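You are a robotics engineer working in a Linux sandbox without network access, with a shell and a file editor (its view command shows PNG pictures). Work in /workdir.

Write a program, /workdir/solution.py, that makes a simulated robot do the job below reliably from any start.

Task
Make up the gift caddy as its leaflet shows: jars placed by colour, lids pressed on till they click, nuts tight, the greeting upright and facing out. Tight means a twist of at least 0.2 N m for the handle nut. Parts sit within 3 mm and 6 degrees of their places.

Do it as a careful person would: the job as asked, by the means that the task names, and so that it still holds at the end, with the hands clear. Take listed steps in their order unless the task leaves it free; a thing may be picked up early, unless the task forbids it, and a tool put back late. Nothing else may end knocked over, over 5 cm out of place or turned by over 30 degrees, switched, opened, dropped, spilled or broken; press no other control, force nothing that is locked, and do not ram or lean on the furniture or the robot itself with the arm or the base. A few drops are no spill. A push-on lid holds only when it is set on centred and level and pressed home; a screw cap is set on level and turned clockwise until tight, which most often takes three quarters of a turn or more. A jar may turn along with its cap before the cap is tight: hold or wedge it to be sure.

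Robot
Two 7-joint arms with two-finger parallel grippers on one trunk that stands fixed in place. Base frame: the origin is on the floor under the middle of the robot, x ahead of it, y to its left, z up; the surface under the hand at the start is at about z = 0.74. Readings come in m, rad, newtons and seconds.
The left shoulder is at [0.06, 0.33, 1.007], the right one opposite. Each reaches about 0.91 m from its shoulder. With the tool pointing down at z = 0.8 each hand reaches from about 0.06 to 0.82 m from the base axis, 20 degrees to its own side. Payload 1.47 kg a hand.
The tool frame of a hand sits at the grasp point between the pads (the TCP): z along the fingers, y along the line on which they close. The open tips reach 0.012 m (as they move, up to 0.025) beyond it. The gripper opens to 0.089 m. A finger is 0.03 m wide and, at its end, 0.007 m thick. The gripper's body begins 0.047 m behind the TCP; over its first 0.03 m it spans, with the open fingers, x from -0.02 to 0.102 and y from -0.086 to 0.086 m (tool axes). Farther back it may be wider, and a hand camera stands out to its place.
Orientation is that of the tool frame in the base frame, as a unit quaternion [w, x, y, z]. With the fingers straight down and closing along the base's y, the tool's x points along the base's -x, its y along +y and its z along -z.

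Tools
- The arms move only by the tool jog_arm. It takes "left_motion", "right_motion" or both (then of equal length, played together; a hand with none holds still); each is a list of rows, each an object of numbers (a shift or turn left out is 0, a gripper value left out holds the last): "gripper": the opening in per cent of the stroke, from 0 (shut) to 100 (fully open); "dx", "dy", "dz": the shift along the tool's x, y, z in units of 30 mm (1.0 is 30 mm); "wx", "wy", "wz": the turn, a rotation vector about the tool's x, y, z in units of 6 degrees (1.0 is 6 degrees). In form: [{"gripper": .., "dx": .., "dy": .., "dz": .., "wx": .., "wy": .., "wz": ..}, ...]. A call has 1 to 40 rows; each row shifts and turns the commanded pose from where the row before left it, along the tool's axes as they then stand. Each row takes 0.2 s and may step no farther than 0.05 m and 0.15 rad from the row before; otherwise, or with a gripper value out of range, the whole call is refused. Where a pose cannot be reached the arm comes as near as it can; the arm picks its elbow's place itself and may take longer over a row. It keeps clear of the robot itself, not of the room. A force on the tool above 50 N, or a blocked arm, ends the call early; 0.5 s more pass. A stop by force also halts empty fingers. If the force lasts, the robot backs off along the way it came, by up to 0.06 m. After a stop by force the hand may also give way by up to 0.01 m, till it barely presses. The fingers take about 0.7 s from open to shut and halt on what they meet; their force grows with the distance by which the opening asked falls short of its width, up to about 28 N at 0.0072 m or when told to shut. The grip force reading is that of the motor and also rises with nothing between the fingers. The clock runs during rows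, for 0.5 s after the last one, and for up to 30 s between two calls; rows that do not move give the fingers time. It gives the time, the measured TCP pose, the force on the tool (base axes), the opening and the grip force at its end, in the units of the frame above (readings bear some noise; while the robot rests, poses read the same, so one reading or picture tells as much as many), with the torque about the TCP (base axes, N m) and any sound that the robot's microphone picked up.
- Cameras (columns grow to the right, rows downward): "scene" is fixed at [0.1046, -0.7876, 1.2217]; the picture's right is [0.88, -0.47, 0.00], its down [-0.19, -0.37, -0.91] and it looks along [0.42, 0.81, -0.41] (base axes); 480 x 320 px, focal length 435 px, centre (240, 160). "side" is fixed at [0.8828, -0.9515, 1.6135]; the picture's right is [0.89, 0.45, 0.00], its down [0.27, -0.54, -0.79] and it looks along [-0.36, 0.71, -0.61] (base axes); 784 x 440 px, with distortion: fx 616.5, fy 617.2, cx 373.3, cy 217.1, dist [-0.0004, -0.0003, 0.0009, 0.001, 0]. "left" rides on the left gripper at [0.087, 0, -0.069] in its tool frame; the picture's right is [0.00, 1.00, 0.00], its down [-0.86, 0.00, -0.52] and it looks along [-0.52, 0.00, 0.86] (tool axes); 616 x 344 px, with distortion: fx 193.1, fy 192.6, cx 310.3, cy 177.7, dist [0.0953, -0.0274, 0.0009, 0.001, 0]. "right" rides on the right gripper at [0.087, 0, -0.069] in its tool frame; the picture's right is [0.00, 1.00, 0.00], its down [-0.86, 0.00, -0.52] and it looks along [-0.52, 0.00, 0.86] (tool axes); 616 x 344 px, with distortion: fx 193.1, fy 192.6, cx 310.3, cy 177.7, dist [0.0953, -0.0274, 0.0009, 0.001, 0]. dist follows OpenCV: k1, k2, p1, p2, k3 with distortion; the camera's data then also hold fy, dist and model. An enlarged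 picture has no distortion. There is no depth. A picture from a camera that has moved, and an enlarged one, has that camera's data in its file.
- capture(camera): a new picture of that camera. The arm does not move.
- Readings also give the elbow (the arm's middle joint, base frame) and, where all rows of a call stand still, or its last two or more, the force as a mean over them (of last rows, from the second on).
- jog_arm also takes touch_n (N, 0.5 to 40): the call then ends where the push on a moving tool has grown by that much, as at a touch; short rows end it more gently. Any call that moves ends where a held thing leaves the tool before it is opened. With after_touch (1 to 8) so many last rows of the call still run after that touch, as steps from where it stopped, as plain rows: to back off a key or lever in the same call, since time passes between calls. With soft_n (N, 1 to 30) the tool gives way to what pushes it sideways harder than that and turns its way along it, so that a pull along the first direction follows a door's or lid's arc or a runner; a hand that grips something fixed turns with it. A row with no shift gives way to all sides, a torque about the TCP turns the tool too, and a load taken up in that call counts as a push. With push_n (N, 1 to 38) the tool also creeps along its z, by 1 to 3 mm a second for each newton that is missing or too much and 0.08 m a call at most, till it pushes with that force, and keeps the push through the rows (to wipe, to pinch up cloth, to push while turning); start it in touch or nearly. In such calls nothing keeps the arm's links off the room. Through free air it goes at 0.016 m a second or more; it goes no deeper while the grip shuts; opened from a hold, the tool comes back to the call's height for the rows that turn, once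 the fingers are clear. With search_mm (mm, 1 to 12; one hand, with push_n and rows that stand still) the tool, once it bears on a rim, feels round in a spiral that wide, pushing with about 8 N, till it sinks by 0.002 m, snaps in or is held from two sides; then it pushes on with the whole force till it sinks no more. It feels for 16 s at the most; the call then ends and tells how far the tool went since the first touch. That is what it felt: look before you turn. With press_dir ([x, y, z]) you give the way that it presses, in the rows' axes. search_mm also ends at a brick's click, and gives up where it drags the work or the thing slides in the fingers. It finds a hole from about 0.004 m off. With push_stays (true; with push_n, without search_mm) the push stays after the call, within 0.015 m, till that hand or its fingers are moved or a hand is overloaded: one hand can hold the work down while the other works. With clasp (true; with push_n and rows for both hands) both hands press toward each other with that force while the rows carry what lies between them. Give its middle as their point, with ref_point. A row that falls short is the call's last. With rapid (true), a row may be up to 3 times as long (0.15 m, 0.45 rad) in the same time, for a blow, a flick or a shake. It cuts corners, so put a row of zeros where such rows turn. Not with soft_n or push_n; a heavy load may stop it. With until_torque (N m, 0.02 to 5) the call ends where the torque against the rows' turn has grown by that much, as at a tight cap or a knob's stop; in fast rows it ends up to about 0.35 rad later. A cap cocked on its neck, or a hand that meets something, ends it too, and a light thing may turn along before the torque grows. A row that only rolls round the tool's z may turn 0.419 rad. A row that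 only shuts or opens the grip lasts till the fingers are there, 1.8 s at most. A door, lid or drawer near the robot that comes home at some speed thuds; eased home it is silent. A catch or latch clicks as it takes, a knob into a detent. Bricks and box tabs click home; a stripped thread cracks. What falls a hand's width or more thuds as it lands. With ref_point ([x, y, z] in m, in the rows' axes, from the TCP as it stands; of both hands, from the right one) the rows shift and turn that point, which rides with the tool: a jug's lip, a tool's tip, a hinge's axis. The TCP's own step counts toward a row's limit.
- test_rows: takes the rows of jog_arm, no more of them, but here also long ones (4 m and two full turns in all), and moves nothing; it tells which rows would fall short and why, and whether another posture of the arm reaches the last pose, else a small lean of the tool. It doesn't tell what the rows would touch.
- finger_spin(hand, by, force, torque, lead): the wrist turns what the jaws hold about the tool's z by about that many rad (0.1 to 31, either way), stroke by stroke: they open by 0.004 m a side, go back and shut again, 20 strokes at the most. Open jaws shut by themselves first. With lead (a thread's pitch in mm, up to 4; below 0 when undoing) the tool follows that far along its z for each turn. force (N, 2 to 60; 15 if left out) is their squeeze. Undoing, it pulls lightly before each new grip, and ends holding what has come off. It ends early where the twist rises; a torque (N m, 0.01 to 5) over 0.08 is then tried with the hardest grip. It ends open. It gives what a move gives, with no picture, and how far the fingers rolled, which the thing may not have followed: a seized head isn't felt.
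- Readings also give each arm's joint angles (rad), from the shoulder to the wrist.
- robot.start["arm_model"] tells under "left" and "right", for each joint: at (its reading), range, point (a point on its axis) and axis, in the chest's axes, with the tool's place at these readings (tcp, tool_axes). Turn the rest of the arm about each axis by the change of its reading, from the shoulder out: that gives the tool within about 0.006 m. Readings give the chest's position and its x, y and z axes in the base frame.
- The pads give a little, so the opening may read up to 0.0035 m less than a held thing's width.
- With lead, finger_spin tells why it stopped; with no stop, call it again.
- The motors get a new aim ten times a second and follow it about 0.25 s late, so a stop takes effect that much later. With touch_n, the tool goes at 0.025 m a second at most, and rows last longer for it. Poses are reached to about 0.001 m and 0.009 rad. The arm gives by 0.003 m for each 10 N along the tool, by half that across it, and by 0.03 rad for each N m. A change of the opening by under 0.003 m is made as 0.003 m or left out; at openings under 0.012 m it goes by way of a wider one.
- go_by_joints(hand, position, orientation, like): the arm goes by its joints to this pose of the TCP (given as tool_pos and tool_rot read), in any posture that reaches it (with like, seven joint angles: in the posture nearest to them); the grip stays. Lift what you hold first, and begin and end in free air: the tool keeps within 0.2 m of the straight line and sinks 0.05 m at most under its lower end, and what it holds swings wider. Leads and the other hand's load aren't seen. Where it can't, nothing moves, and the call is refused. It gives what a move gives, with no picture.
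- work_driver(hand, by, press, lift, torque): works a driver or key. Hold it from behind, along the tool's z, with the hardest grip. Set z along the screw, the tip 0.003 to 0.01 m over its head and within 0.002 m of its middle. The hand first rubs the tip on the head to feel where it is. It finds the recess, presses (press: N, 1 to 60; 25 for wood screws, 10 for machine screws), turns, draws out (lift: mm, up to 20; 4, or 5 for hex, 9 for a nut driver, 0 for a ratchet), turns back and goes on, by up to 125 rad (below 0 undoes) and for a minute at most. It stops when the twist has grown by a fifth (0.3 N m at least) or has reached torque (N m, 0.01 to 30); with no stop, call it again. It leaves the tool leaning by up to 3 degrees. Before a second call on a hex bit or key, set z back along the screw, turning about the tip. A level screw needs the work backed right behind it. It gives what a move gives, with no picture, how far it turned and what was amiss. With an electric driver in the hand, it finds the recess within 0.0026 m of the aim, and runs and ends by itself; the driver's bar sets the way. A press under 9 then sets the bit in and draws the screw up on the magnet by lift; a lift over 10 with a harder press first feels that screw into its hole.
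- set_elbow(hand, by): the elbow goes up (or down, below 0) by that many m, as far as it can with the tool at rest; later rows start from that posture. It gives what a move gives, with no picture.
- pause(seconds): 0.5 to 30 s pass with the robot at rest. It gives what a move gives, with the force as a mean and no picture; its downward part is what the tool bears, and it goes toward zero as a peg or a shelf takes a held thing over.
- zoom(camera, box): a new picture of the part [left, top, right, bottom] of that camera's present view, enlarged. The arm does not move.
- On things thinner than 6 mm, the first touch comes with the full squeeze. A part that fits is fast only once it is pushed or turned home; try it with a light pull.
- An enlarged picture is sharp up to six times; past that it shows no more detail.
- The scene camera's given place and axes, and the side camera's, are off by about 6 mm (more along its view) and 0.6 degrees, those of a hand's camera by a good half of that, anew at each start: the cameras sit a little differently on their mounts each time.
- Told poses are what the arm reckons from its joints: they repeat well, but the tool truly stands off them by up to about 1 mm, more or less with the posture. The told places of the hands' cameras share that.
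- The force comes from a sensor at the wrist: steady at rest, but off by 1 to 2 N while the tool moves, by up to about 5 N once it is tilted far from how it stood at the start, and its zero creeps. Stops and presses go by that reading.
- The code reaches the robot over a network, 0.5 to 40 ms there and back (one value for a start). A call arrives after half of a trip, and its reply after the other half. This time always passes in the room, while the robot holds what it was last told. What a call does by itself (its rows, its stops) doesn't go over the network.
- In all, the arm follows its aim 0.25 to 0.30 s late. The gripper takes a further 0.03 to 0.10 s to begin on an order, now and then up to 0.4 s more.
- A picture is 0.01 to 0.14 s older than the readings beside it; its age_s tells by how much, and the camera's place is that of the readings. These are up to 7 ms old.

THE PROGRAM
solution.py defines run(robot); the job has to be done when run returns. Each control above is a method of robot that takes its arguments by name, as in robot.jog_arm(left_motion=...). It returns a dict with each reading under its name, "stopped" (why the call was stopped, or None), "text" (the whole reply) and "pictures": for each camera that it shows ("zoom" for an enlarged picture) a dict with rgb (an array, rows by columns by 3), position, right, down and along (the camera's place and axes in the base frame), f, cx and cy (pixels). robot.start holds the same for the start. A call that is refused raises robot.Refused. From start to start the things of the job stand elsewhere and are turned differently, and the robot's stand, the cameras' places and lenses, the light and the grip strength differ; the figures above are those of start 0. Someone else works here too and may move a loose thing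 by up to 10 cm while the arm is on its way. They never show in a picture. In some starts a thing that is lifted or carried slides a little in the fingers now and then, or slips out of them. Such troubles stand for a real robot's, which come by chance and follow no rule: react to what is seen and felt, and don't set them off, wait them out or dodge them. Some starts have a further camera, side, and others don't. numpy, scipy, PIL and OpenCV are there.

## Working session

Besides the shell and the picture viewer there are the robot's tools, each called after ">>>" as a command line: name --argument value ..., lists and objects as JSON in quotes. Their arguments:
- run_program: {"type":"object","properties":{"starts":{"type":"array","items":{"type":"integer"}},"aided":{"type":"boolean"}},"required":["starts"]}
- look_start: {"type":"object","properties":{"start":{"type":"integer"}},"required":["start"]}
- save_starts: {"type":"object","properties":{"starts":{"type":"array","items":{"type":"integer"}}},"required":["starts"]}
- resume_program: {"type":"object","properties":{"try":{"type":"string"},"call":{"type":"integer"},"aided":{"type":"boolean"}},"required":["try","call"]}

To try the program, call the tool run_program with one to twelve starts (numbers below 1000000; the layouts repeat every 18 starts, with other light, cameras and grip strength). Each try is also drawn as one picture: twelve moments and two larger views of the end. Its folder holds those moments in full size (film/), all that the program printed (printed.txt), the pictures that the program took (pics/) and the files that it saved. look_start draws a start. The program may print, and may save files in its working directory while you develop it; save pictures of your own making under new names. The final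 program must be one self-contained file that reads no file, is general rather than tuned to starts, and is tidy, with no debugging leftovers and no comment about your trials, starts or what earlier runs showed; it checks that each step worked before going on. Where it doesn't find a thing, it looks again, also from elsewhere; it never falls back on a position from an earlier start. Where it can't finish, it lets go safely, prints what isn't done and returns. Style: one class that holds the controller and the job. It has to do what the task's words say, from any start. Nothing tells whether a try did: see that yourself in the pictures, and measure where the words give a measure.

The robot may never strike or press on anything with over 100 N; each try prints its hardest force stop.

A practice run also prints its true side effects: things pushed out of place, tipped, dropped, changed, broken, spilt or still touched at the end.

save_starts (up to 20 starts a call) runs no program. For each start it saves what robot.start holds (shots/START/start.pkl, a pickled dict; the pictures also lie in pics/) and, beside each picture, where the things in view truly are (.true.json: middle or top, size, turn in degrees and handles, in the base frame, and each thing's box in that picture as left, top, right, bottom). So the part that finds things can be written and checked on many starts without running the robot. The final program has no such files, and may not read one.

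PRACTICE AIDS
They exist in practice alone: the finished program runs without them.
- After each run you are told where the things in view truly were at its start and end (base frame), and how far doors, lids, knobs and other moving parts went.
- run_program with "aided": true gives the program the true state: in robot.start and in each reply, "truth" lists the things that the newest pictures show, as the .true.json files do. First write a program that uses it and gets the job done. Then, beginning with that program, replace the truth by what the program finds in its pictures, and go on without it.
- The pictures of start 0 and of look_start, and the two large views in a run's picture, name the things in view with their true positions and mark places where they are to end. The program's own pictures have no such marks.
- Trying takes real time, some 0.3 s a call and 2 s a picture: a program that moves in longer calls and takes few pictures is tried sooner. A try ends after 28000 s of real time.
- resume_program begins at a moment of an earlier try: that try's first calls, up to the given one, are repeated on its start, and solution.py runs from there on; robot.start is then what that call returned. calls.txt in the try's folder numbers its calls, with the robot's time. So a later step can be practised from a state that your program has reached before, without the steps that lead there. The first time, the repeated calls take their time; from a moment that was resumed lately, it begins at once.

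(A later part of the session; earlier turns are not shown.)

```bash
cd /workdir; ls; wc -l src/*; cat dev/build.sh
```

```text
dev
old
pics
runs
shots
solution.py
src
start0
   190 src/p1_geom.py
   365 src/p2_parts.py
   201 src/p3_fit.py
   220 src/p4_find.py
   301 src/p5_control.py
   235 src/p6_look.py
   208 src/p7_plan.py
   262 src/p8_steps.py
     4 src/p9_run.py
  1986 total
#!/bin/bash
# build.sh [devfile...] : solution.py = src/p*.py (+ dev tails); without tails the "# DEV" lines are stripped
cd /workdir
if [ $# = 0 ]; then cat src/p*.py | grep -v '# DEV' > solution.py; else cat src/p*.py > solution.py; fi
for f in "$@"; do cat dev/$f >> solution.py; done; python3 -m py_compile solution.py && rm -rf __pycache__
```

```bash
cd /workdir; cat src/p1_geom.py src/p2_parts.py
```

```text
"""Make up the gift caddy as its leaflet shows: dividers, jars, lids, bar, nuts and plaque.

Lengths are in metres, except in the tables of shapes, which are in millimetres.
A pose is a 4 x 4 matrix; a shape is a list of boxes and cylinders in the frame of its part.
"""
from collections import Counter
from functools import lru_cache, wraps
from itertools import product
from types import SimpleNamespace as Record

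import cv2
import numpy as np
from scipy.spatial.transform import Rotation

MM = 0.001
UP = np.array([0.0, 0.0, 1.0])


# ---------------------------------------------------------------- poses

def turn(vector):
    return cv2.Rodrigues(np.asarray(vector, float))[0]


def turn_vector(matrix):
    return Rotation.from_matrix(matrix[:3, :3]).as_rotvec()


def pose(position=(0, 0, 0), rotation=None):
    result = np.eye(4)
    result[:3, 3] = position
    if rotation is not None:
        result[:3, :3] = rotation[:3, :3]
    return result


def spin(axis, degrees):
    """The pose that only turns about the x (0), y (1) or z (2) axis."""
    return pose(rotation=turn(np.eye(3)[axis] * np.radians(degrees)))


def inverse(frame):
    return pose(-frame[:3, :3].T @ frame[:3, 3], frame[:3, :3].T)


def carry(frame, points):
    return np.asarray(points) @ frame[:3, :3].T + frame[:3, 3]


def nudge(six):
    return pose(six[:3], turn(six[3:]))


def lifted(frame, height):
    return pose(UP * height) @ frame


def unit(vector):
    return vector / np.maximum(np.linalg.norm(vector, axis=-1, keepdims=True), 1e-12)


def heading(frame):
    return np.degrees(np.arctan2(frame[1, 0], frame[0, 0]))


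def lean(frame):
    return np.degrees(np.arccos(np.clip(frame[2, 2], -1, 1)))


def aimed(axis):
    """A pose at the origin whose z points along the axis."""
    return pose(rotation=Rotation.align_vectors(axis, UP)[0].as_matrix())


def blend(a, b, share):
    return pose(a[:3, 3] + share * (b[:3, 3] - a[:3, 3]),
                a[:3, :3] @ turn(share * turn_vector(inverse(a) @ b)))


def angle_between(a, b):
    return np.arccos(np.clip(((a[:3, :3] * b[:3, :3]).sum() - 1) / 2, -1, 1))


def stride(a, b, step):
    """How many rows it takes from one pose to the other, at `step` metres or 0.12 rad a row."""
    return max(np.linalg.norm((a - b)[:3, 3]) / step, angle_between(a, b) / 0.12)


def straight(a, b, step):
    count = max(1, int(np.ceil(stride(a, b, step))))
    return [blend(a, b, (i + 1) / count) for i in range(count)]


# ---------------------------------------------------------------- shapes

def box(x, y, z):
    """A box between the given limits (mm) along each axis."""
    limits = np.array([x, y, z], float) * MM
    return Record(round=False, centre=limits.mean(1), half=np.abs(limits[:, 1] - limits[:, 0]) / 2)


def cylinder(radius, z, x=0.0, y=0.0):
    """An upright cylinder (mm)."""
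    solid = box((x - radius, x + radius), (y - radius, y + radius), z)
    solid.round = True
    return solid


def rim(solid, margin):
    """Points whose convex hull is the solid with a margin round it."""
    signs = np.array(list(product((-1, 1), repeat=3)), float)
    if solid.round:
        signs = np.array([(np.cos(a), np.sin(a), z) for a in np.radians(range(0, 360, 20)) for z in (-1, 1)])
    return solid.centre + signs * (solid.half + margin)


def distance_to(shape, points):
    """Signed distance from each point to the shape."""
    result = np.full(points.shape[:-1], np.inf)
    for solid in shape:
        off = points - solid.centre
        out = np.abs(off) - solid.half
        if solid.round:
            out = np.stack([np.hypot(off[..., 0], off[..., 1]) - solid.half[0], out[..., 2]], -1)
        result = np.minimum(result, np.linalg.norm(np.maximum(out, 0), axis=-1) + np.minimum(out.max(-1), 0))
    return result


def hides(shape, points, eye):
    """Which points the shape hides from the eye (both in the shape's frame)."""
    ray = eye - points
    ray[np.abs(ray) < 1e-9] = 1e-9
    hidden = np.zeros(len(points), bool)
    for solid in shape:
        off, half = points - solid.centre, solid.half - 0.1 * MM
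        a, b = (-half - off) / ray, (half - off) / ray
        near, far = np.minimum(a, b).max(1), np.maximum(a, b).min(1)
        if solid.round:
            square = (ray[:, :2] ** 2).sum(1)
            middle = -(off[:, :2] * ray[:, :2]).sum(1) / square
            spread = middle ** 2 - ((off[:, :2] ** 2).sum(1) - half[0] ** 2) / square
            root = np.sqrt(np.maximum(spread, 0))
            near, far = np.maximum(near, middle - root), np.minimum(far, middle + root)
        hidden |= (near < far) & (far > 0) & (near < 1)
    return hidden


def sharp_edges(shape, step):
    """Points along the shape's outer edges, and the edges' directions."""
    points, tangents, first, second = [], [], [], []
    for solid in shape:
        if solid.round:
            angle = np.linspace(0, 2 * np.pi, max(16, int(2 * np.pi * solid.half[0] / step)), endpoint=False)
            outward = np.stack([np.cos(angle), np.sin(angle), 0 * angle], 1)
            for side in (-1, 1):
                points.append(solid.centre + outward * solid.half[0] + side * solid.half[2] * UP)
                tangents.append(np.cross(UP, outward))
                first.append(outward)
                second.append(np.tile(side * UP, (len(angle), 1)))
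            continue
        for axis, s, t in product(range(3), (-1, 1), (-1, 1)):
            along, a, b = np.roll(np.eye(3), -axis, 0)
            count = max(3 if step < 2 * MM else 1, int(2 * solid.half[axis] / step))
            share = (np.arange(count)[:, None] + 0.5) / count * 2 - 1
            points.append(solid.centre + (share * along + s * a + t * b) * solid.half)
            for table, row in ((tangents, along), (first, s * a), (second, t * b)):
                table.append(np.tile(row, (count, 1)))
    points, tangents, first, second = map(np.vstack, (points, tangents, first, second))
    free = np.ones(len(points), bool)
    for s, t in ((1, 1), (1, -1), (-1, 1)):
        free &= distance_to(shape, points + 0.2 * MM * (s * first + t * second)) > 0
    return points[free], tangents[free]


def outline(shape, eye, step):
    """Points along the sides of the shape's cylinders as the eye sees them."""
    points = [np.zeros((0, 3))]
    for solid in shape:
        off = eye - solid.centre
        reach = np.hypot(off[0], off[1])
        if solid.round and reach > 1.2 * solid.half[0]:
            count = max(1, int(2 * solid.half[2] / step))
            heights = ((np.arange(count)[:, None] + 0.5) / count * 2 - 1) * solid.half[2]
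            for side in (-1, 1):
                angle = np.arctan2(off[1], off[0]) + side * np.arccos(solid.half[0] / reach)
                points.append(solid.centre + solid.half[0] * np.array([np.cos(angle), np.sin(angle), 0]) + heights * UP)
    points = np.vstack(points)
    return points, np.tile(UP, (len(points), 1))


def faces(solid, counts, top=True):
    """Points spread over a solid's sides and top, each in a row with the face's normal there."""
    rows = [(np.arange(count) + 0.5) / count * 2 - 1 for count in counts]
    if solid.round:
        ring = [np.array([np.cos(a), np.sin(a), 0]) for a in np.pi * rows[0]]
        found = [(out + z * UP, out) for out in ring for z in rows[2]]
        found += [(r * out + UP, UP) for out in ring for r in (0.45, 0.8) if top]
    else:
        found = [(np.insert(place, axis, side), side * np.eye(3)[axis]) for axis in range(3) for side in (-1, 1)
                 for place in product(*(row for i, row in enumerate(rows) if i != axis))]
    return np.array([(*(solid.centre + place * solid.half), *normal) for place, normal in found], np.float32)


def fringe(solid, counts, margin):
    """Points that show beside a solid, `margin` mm off its sides, each with the way from which it is seen so."""
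    sides = [row for row in faces(solid, (*counts[:2], 1)) if not row[5]]
    return np.array([(*(row[:3] + row[3:] * margin * MM + side * solid.half[2] * UP), *unit(0.4 * UP - side * row[3:]))
                     for row in sides for side in (-1, 1)], np.float32)


def model(shape, drawn=None, step=3.0, **more):
    """What is known of a kind of thing: its bulk, and the shape whose edges show in pictures."""
    drawn = shape if drawn is None else drawn
    low = np.min([solid.centre - solid.half for solid in shape], 0)
    high = np.max([solid.centre + solid.half for solid in shape], 0)
    return Record(shape=shape, drawn=drawn, step=step * MM, edges=sharp_edges(drawn, step * MM),
                  hull=sharp_edges(shape, max(step, 5.0) * MM)[0], middle=(low + high) / 2, half=(high - low) / 2,
                  corners=np.array(list(product(*zip(low, high)))), **more)


def gap(mover, frame, obstacles, enough=0.03):
    """The least distance from a model at this pose to the obstacles (model, pose), up to `enough`."""
    least = enough
    for other, place in obstacles:
        there = inverse(place) @ frame
        if (np.abs(carry(there, mover.middle) - other.middle) - other.half - np.abs(there[:3, :3]) @ mover.half).max() > least:
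            continue
        for points, solid, change in ((mover.hull, other, there), (other.hull, mover, inverse(there))):
            points = carry(change, points)
            points = points[(np.abs(points - solid.middle) < solid.half + max(least, 0)).all(1)]
            if len(points):
                least = min(least, distance_to(solid.shape, points).min())
    return least


# The caddy's frame: origin under the middle of the tray, x from the plaque's side to the back, z up.
FLOOR, POST_TOP, STUD_TOP, STUD_Y, RIB_Y = 8.0, 124.5, 146.0, 108.0, 34.0


def caddy_shape():
    shape = [box((-73, 73), (-112, 112), (0, FLOOR)), box((-81, -73), (-40, 40), (6.7, 9.7))]
    for s in (-1, 1):
        shape += [box((s * 67.1, s * 72.9), (-112, 112), (0, 36)), box((-67.1, 67.1), (s * 100.1, s * 112), (0, 36)),
                  box((-15.8, 15.8), (s * 103.8, s * 111.9), (36, POST_TOP)),
                  cylinder(2.7, (POST_TOP, STUD_TOP), y=s * STUD_Y),
                  box((-81, -78.1), (s * 30.3, s * 40), (9.7, 36.4)), box((-78.1, -72.9), (s * 35.6, s * 40), (9.7, 36.4))]
        for t in (-1, 1):
            shape.append(box((t * 2.75, t * 6.15), (s * 95.3, s * 100.1), (FLOOR, 32.4)))
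            shape += [box((s * 62.3, s * 67.1), (y + t * 2.75, y + t * 6.15), (FLOOR, 32.4)) for y in (-RIB_Y, RIB_Y)]
    return shape


def plate_shape(length, height, notches=(), notch_z=(0, 0)):
    """An upright plate, 4 mm thick along x."""
    rest = (0, notch_z[0]) if notch_z[0] else (notch_z[1], height)
    limits = [-length / 2, *(y + side for y in notches for side in (-2.5, 2.5)), length / 2]
    return [box((-2, 2), limits[i:i + 2], rest if i % 2 else (0, height)) for i in range(len(limits) - 1)]


def rack_shape(spacing):
    return [box((s * 2.6, s * 10.6), (t * spacing - 6, t * spacing + 6), (0, 8)) for s in (-1, 1) for t in (-1, 1)]


def tip_reach(width):
    """How far the finger tips reach beyond the TCP at this opening; they swing on links of 55 mm."""
    return np.sqrt(0.055 ** 2 - (width / 2 - 0.0089) ** 2) - 0.030


@lru_cache(maxsize=None)
def hand_model(width_mm):
    tip, pad = tip_reach(width_mm * MM) / MM, width_mm / 2
    shape = [box((-24, 32), (-53, 53), (-80, -46)), box((-38, 38), (-53, 53), (-150, -80)),
             cylinder(48, (-200, -150)), cylinder(80, (-300, -200)), box((-59, -30), (-17, 17), (-121, -77)),
             box((74, 109), (-13, 13), (-100, -66)), box((37, 85), (-7, 7), (-126, -86))]
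    for s in (-1, 1):
        shape += [box((-16, 16), (s * pad, s * (pad + 6.5)), (tip - 42, tip)),
                  box((-10, 10), (s * (pad + 6.5), s * (pad + 12.5)), (tip - 42, tip - 7)),
                  box((-16, 16), (s * pad, s * (pad + 17)), (-60, tip - 39)),
                  box((-9, 9), (s * (pad + 17), s * (pad + 32)), (-85, tip - 45)),
                  box((-9, 9), (s * (pad + 32), s * (54 + 0.38 * width_mm)), (-90, tip - 53))]
    return model(shape, step=6)


def hand_at(width):
    return hand_model(round(width / MM))


BOARD_TOP, TABLE_TOP = 0.752, 0.740
LABEL_Z = (17.0, 43.0)


def plain(solid, counts, margin, step, colour, around=None, shape=None, holes=()):
    """The model of a thing that has one colour all over. A hole is drawn as a flat disc."""
    shape = shape or [solid]
    return model(shape, shape + list(holes), step, painted=[(colour, faces(solid, counts))],
                 beside=[(around or colour, fringe(solid, counts, margin))])


def leaflet_model():
    """The leaflet's sheet, known by the two dark pictures in its lowest row."""
    def spread(ys, zs):
        return np.array([(0, y * MM, z * MM, -1, 0, 0) for y in ys for z in zs], np.float32)

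    return model([box((0, 4), (-210, 210), (z, z + 30)) for z in range(0, 330, 30)], step=10,
                 painted=[("warm", spread((-140, -120, -100, -80, -60, 75, 95, 115), (30, 45, 60, 72)))],
                 beside=[("warm", np.vstack([spread((-190, -170, -30, 0, 30, 165, 190), (20, 45, 70)),
                                             spread(range(-180, 181, 40), (3, 96))]))])


def jar_model(colour):
    label = cylinder(26.1, LABEL_Z)
    rolls = faces(cylinder(21, (0, 57)), (9, 1, 0))
    neck = cylinder(23.5, (49.5, 59.5))
    return model([cylinder(26, (0, 49.5)), neck], [label, neck, cylinder(21.8, (59, 59.75))], 1.5, beside=[],
                 painted=[(colour, faces(label, (18, 1, 4), top=False)), (colour + " rolls", rolls)])


JARS = ("yellow jar", "green jar", "orange jar")
PLATES = ("short divider", "long divider", "plaque")
MODELS = {
    "board": plain(box((-170, 170), (-378, 378), (-12, 0)), (9, 20, 1), 10, 8, "warm", "tan"),
    "caddy": plain(box((-73, 73), (-112, 112), (0, 36)), (7, 10, 1), 9, 2.5, "brown", shape=caddy_shape()),
    "leaflet": leaflet_model(),
    "holder": plain(box((-81, -73), (-40, 40), (7, 10)), (2, 12, 1), 10, 3, "brass"),
    "short divider": model(plate_shape(132.6, 36, [0], (18, 36)), step=1.5),
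    "long divider": model(plate_shape(198, 36, [-RIB_Y, RIB_Y], (0, 18.5)), step=1.5),
    "plaque": model(plate_shape(70, 44), step=1.5),
    **{kind: jar_model(kind.split()[0]) for kind in JARS},
    "lid": plain(cylinder(27, (0, 14)), (12, 1, 1), 5, 1.5, "red"),
    "bar": plain(box((-12, 12), (-121, 121), (0, 12)), (2, 14, 1), 6, 1.5, "brown",
                 holes=[cylinder(3.5, (11, 12.25), y=y) for y in (-STUD_Y, STUD_Y)]),
    "nut": plain(cylinder(13.8, (0, 14)), (10, 1, 2), 4, 1.0, "brass", holes=[cylinder(3.4, (13, 14.25))]),
}

# In the board's frame: the table; the partition, shelf, cabinet and walls round it; the racks and the plates that they hold.
TABLE = model([box((-198, 600), (-412, 870), (-40, -12))], step=40)
ROOM = [box((-1500, -337), (464, 515), (-752, 350)), box((-238, 700), (678, 900), (545, 900)),
        box((240, 700), (-420, 900), (586, 1200)), box((-2000, 700), (870, 1000), (-752, 2000)),
        box((600, 700), (-2000, 1000), (-752, 2000))]
RACKS = [(kind, pose((x * MM, y * MM, 0)), model(rack_shape(spacing))) for kind, x, y, spacing in (
    ("short divider", -4.5, -240, 46.5), ("short divider", 60.5, -240, 46.5),
    ("long divider", 125.5, -260, 70), ("plaque", -79.5, -200, 21.5))]

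# The ranges of hue (degrees) and saturation that make up each colour, after the white balance.
COLOURS = {
    "warm": [(-30, 65, 0.2, 1)],
    "tan": [(25, 42, 0.22, 0.6)],
    "brown": [(-20, 23, 0.12, 0.62), (8, 25, 0.62, 1)],
    "red": [(-30, 7, 0.3, 1), (-45, -2, 0.08, 0.3)],
    "brass": [(35, 64, 0.55, 1)],
    "yellow": [(36, 50, 0.68, 1)],
    "orange": [(14, 27, 0.76, 1)],
    "green": [(75, 150, 0.28, 1)],
    "yellow rolls": [(24, 35, 0.55, 1)],
    "orange rolls": [(10, 23, 0.55, 1)],
    "green rolls": [(41, 66, 0.36, 0.75)],
}

# The hand camera as it is told to sit in the tool's frame, and a tool that points straight down.
MOUNT = pose((0.087, 0, -0.069), np.array([[0, 1, 0], [-0.8558, 0, -0.5173], [-0.5173, 0, 0.8558]]).T)
MOUNT[:3, :3] = Rotation.from_matrix(MOUNT[:3, :3]).as_matrix()
DOWN = spin(1, 180)
STROKE = 0.0888
FULL_STRETCH = 0.645
HANDS = ("left", "right")
OTHER = {"left": "right", "right": "left"}
SIDE = {"left": 1, "right": -1}
SWINGS = (0.0, -0.4, 0.4, -0.8, 0.8)
SAFE_Z = BOARD_TOP + 0.165
NARROW, WIDE = 0.007, 0.012  # The fingers' slack in and outside the caddy.
APPROACH = 0.06  # How far from a held thing the other hand lines up with it.
SEARCH = ((0, 0), (0, 0), (0, 1), (0, -1), (1, 0), (-1, 0), (0, 2), (0, -2))  # The shifts (mm) to try if it won't go in.
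ROUND = (*JARS, "lid", "nut")


def at(x, y, z, yaw=0):
    return pose(np.array([x, y, z]) * MM) @ spin(2, yaw)


# The leaflet's steps: each part's kind, its place in the caddy's frame, and how far (mm) it slides down into it.
CELLS = [(kind, x, y) for kind, y in zip(JARS, (68, 0, -68)) for x in (-34.3, 34.3)]
STEPS = [
    [("short divider", at(0, y, FLOOR, 90), 28) for y in (RIB_Y, -RIB_Y)],
    [("long divider", at(0, 0, FLOOR), 36)],
    [(kind, at(x, y, FLOOR), 36) for kind, x, y in CELLS],
    [("lid", at(0, 0, 50), 10) for _ in CELLS],
    [("bar", at(0, 0, POST_TOP), STUD_TOP - POST_TOP)],
    [("nut", at(0, y, POST_TOP + 12), STUD_TOP - POST_TOP - 12) for y in (STUD_Y, -STUD_Y)],
    [("plaque", at(-75.55, 0, 9.7), 27)],
]


# ---------------------------------------------------------------- grasps

def flip(kind, axis):
    """The half turn about an axis through the thing's middle."""
    return pose(MODELS[kind].middle) @ spin(axis, 180) @ pose(-MODELS[kind].middle)


@lru_cache(maxsize=None)
def symmetries(kind):
    """The turns that leave a thing as it was."""
    turns = [spin(2, yaw) for yaw in range(0, 360, 10 if kind in ROUND else 360 if kind == "plaque" else 180)]
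    return turns + [turned @ flip(kind, 1) for turned in turns if kind in ("bar", "nut")]


def likenesses(kind):
    """The turns that leave a thing's bulk as it was, but not the thing: where its notch, mouth or greeting lies."""
    return [pose()] + [flip(kind, axis) for axis in {"plaque": (0, 1, 2), "bar": (), "nut": ()}.get(kind, (1,))]


def misplacement(kind, frame, goal):
    """How far, sideways and in height, the thing's farthest corner is from where it belongs."""
    points = MODELS[kind].corners * ((0, 0, 1) if kind in ROUND else 1)
    offs = [carry(frame @ turned, points) - carry(goal, points) for turned in symmetries(kind)]
    off = min(offs, key=np.linalg.norm)
    return np.linalg.norm(off[:, :2], axis=1).max(), np.abs(off[:, 2]).max()


def pinches(kind):
    """The ways to pinch a thing across its x, and across its z with its x turned up.

    Each is (offset along its y, height of the finger tips, tilt about the line on which they close,
    further depth, cost), in mm and degrees. In the second list the heights count from the thing's middle.
    """
    def both(values):
        return sorted({side * value for value in values for side in (-1, 1)})

    def corner(tilt):
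        return 16 * abs(np.sin(np.radians(tilt)))

    if kind in JARS:
        ways = ((39, 0, 0, 0), (42, 10, 0, 1), (33, 20, 0, 2), (29, 32, 3, 3), (29, 45, 7, 3.5), (28, 56, 9, 4),
                (28, 75, 12, 3.5), (28, 90, 14, 3), (28, 90, 8, 5), (17, 90, 14, 4))
        return [(0, height, tilt, depth, cost) for height, size, depth, cost in ways for tilt in both([size])], \
            [(0, 0, 0, 0, 5), (0, 13, 0, 0, 7)]
    if kind in ("lid", "nut"):
        ways = [(0, 3, 0, 0, 0), (0, 5, 0, 0, 0.3), (0, 8, 0, 0, 2)]
        ways += [(0, 2 + corner(tilt), tilt, 0, abs(tilt) / 12) for tilt in both((10, 20))]
        ways += [(6 * np.sign(tilt), 2 + corner(tilt), tilt, 0, 4) for tilt in both((35, 50))]
        return ways + [(0, 7, tilt, 9, 3 + (90 - abs(tilt)) / 30) for tilt in both((65, 90))], []
    if kind == "bar":
        return [(offset, height + corner(tilt), tilt, 0, abs(tilt) / 15 + abs(abs(offset) - 40) / 30 + height / 8)
                for offset in both((0, 40, 70, 95)) for height, tilts in ((2.5, (0, 10, 20)), (6, (0,))) for tilt in both(tilts)], \
            [(offset, -8 + corner(tilt), tilt, 0, 1 + abs(tilt) / 15 + abs(offset) / 60)
             for offset in both((0, 40, 80)) for tilt in both((0, 20))]
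    offsets = both({"short divider": (0, 20, 38, 56), "long divider": (0, 10, 50, 66, 88), "plaque": (0, 15, 31)}[kind])
    if kind == "plaque":
        ways = [(offset, 36.5 + abs(tilt) / 6, tilt, 0, abs(tilt) / 15) for offset in (-31, 31) for tilt in both((0, 12))]
        ways += [(offset, 28, tilt, 0, 2 + abs(tilt) / 15) for offset in offsets for tilt in both((0, 25))]
    else:
        ways = [(offset, 19, tilt, 0, abs(tilt) / 15 + abs(offset) / 30) for offset in offsets for tilt in both((0, 13, 25, 36))]
        ways += [(offset, 27, 0, 0, 2 + abs(offset) / 30) for offset in offsets]
    return ways, [(offset, height + corner(tilt), tilt, 0, 1.5 + height / 6 + abs(tilt) / 15 + abs(offset) / 60)
                  for offset in offsets for height, tilt in ((-7, 0), (-1, 0), (-7, -20), (-7, 20))]


@lru_cache(maxsize=None)
def grasps(kind):
    """The ways to hold a thing, best first: the tool's pose in the thing's frame, and the width between the pads."""
    model, found = MODELS[kind], []
    for axis, origin, ways in zip((0, 2), (pose(), pose(model.middle) @ spin(1, 90)), pinches(kind)):
        width = 2 * model.half[axis]
        for offset, height, tilt, depth, cost in ways:
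            frame = origin @ at(0, offset, height, 90) @ spin(1, tilt) @ DOWN @ pose((0, 0, depth * MM - tip_reach(width)))
            if gap(hand_at(width + WIDE), frame, [(model, pose())]) > 0.004:
                found += [Record(frame=turned @ frame, width=width, cost=cost) for turned in likenesses(kind)]
    return sorted(found, key=lambda grasp: grasp.cost)


# ---------------------------------------------------------------- room to move

def lowest(bodies, frame):
    """The height of the lowest point of the bodies (model, pose in the tool's frame) with the tool at this pose."""
    return min(carry(frame @ place, body.hull)[:, 2].min() for body, place in bodies)


def skyline(obstacles):
    """A function that tells how far some points must rise to pass over the obstacles and the board with room to spare."""
    corner, cell = np.array([-0.3, -1.0]), 0.004
    heights = np.full((550, 450), BOARD_TOP, np.float32)
    solids = [carry(frame, rim(solid, 0)) for other, frame in obstacles for solid in other.shape]
    for points in sorted(solids, key=lambda points: points[:, 2].max()):
        cells = np.round((points[:, :2] - corner) / cell).astype(np.int32)
        cv2.fillConvexPoly(heights, cv2.convexHull(cells), max(float(points[:, 2].max()), BOARD_TOP))
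    heights = cv2.dilate(heights, cv2.getStructuringElement(cv2.MORPH_ELLIPSE, (7, 7))) + 0.018

    def wanting(points):
        cells = np.clip(np.round((points[..., :2] - corner) / cell).astype(int), 0, (449, 549))
        return (heights[cells[..., 1], cells[..., 0]] - points[..., 2]).max(-1)

    return wanting


# ---------------------------------------------------------------- the arms' joints

def arm_chain(told, chest):
    """The arm's joint axes and tool pose with all joints at zero, in the base frame."""
    points, axes = carry(chest, told["point"]), unit(np.array(told["axis"]) @ chest[:3, :3].T)
    tool = chest @ pose(told["tcp"], Rotation.from_matrix(np.array(told["tool_axes"]).T).as_matrix())
    for i, angle in enumerate(told["at"]):
        back = pose(points[i]) @ pose(rotation=turn(-angle * axes[i])) @ pose(-points[i])
        points[i + 1:], axes[i + 1:], tool = carry(back, points[i + 1:]), axes[i + 1:] @ back[:3, :3].T, back @ tool
    return Record(points=points, axes=axes, tool=tool, limits=np.array(told["range"]))


def forward(chain, angles):
    """The tool's pose, and each joint's point and axis, at these joint angles."""
    rotation, shift, points, axes = np.eye(3), np.zeros(3), [], []
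    for point, axis, angle in zip(chain.points, chain.axes, angles):
        points.append(rotation @ point + shift)
        axes.append(rotation @ axis)
        rotation = rotation @ turn(axis * angle)
        shift = points[-1] - rotation @ point
    return pose(shift, rotation) @ chain.tool, np.array(points), np.array(axes)


def stretch(chain, goal):
    """How far the wrist's last bend lies from the shoulder with the tool at this pose."""
    wrist = carry(goal, (0, 0, -0.247)) - chain.points[0]
    return np.linalg.norm(wrist - 0.076 * unit(wrist - (wrist @ goal[:3, 2]) * goal[:3, 2]))


def arm_clear(chain, angles, board):
    """Whether the arm keeps well off the room at these joint angles."""
    tool, points, _ = forward(chain, angles)
    shoulder, elbow, wrist, flange = points[[1, 3, 5, 6]]
    spots = [(shoulder + elbow) / 2, elbow, (elbow + wrist) / 2, wrist, flange, tool[:3, 3], (tool @ MOUNT)[:3, 3]]
    return board is None or (distance_to(ROOM, carry(inverse(board), spots)) > (0.08, 0.135, 0.11, 0.1, 0.08, 0.08, 0.05)).all()


def joints_for(chain, goal, swing=0.0):
    """Joint angles that reach the pose with some travel to spare, or None. The elbow is up, and aside by the swing."""
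    if not 0.15 < stretch(chain, goal) < FULL_STRETCH:
        return None
    wrist = carry(goal, (0, 0, -0.247)) - chain.points[0]
    sense = chain.axes[0][2]
    angles = np.array([sense * np.arctan2(wrist[1], wrist[0]), 0.2, swing, 1.6, 0, 1.3, 0])
    left_over = inverse(forward(chain, angles)[0]) @ goal
    angles[6] = sense * np.radians(heading(left_over))
    for _ in range(25):
        tool, points, axes = forward(chain, angles)
        miss = np.r_[goal[:3, 3] - tool[:3, 3], 0.3 * cv2.Rodrigues(goal[:3, :3] @ tool[:3, :3].T)[0].ravel()]
        if np.linalg.norm(miss) < 2e-4:
            angles[6] = (angles[6] + np.pi) % (2 * np.pi) - np.pi
            spare = np.minimum(angles - chain.limits[:, 0], chain.limits[:, 1] - angles)
            sound = spare.min() > 0.25 and angles[3] > 0.68 and angles[5] > 0.25 and abs(angles[0]) < 1.5
            return angles if sound else None
        slopes = np.vstack([np.cross(axes, tool[:3, 3] - points).T, 0.3 * axes.T])
        slopes[:, 2] = 0
        change = slopes.T @ np.linalg.solve(slopes @ slopes.T + 1e-4 * np.eye(6), miss)
        angles = angles + change * min(1, 0.5 / np.abs(change).max())
    return None
```

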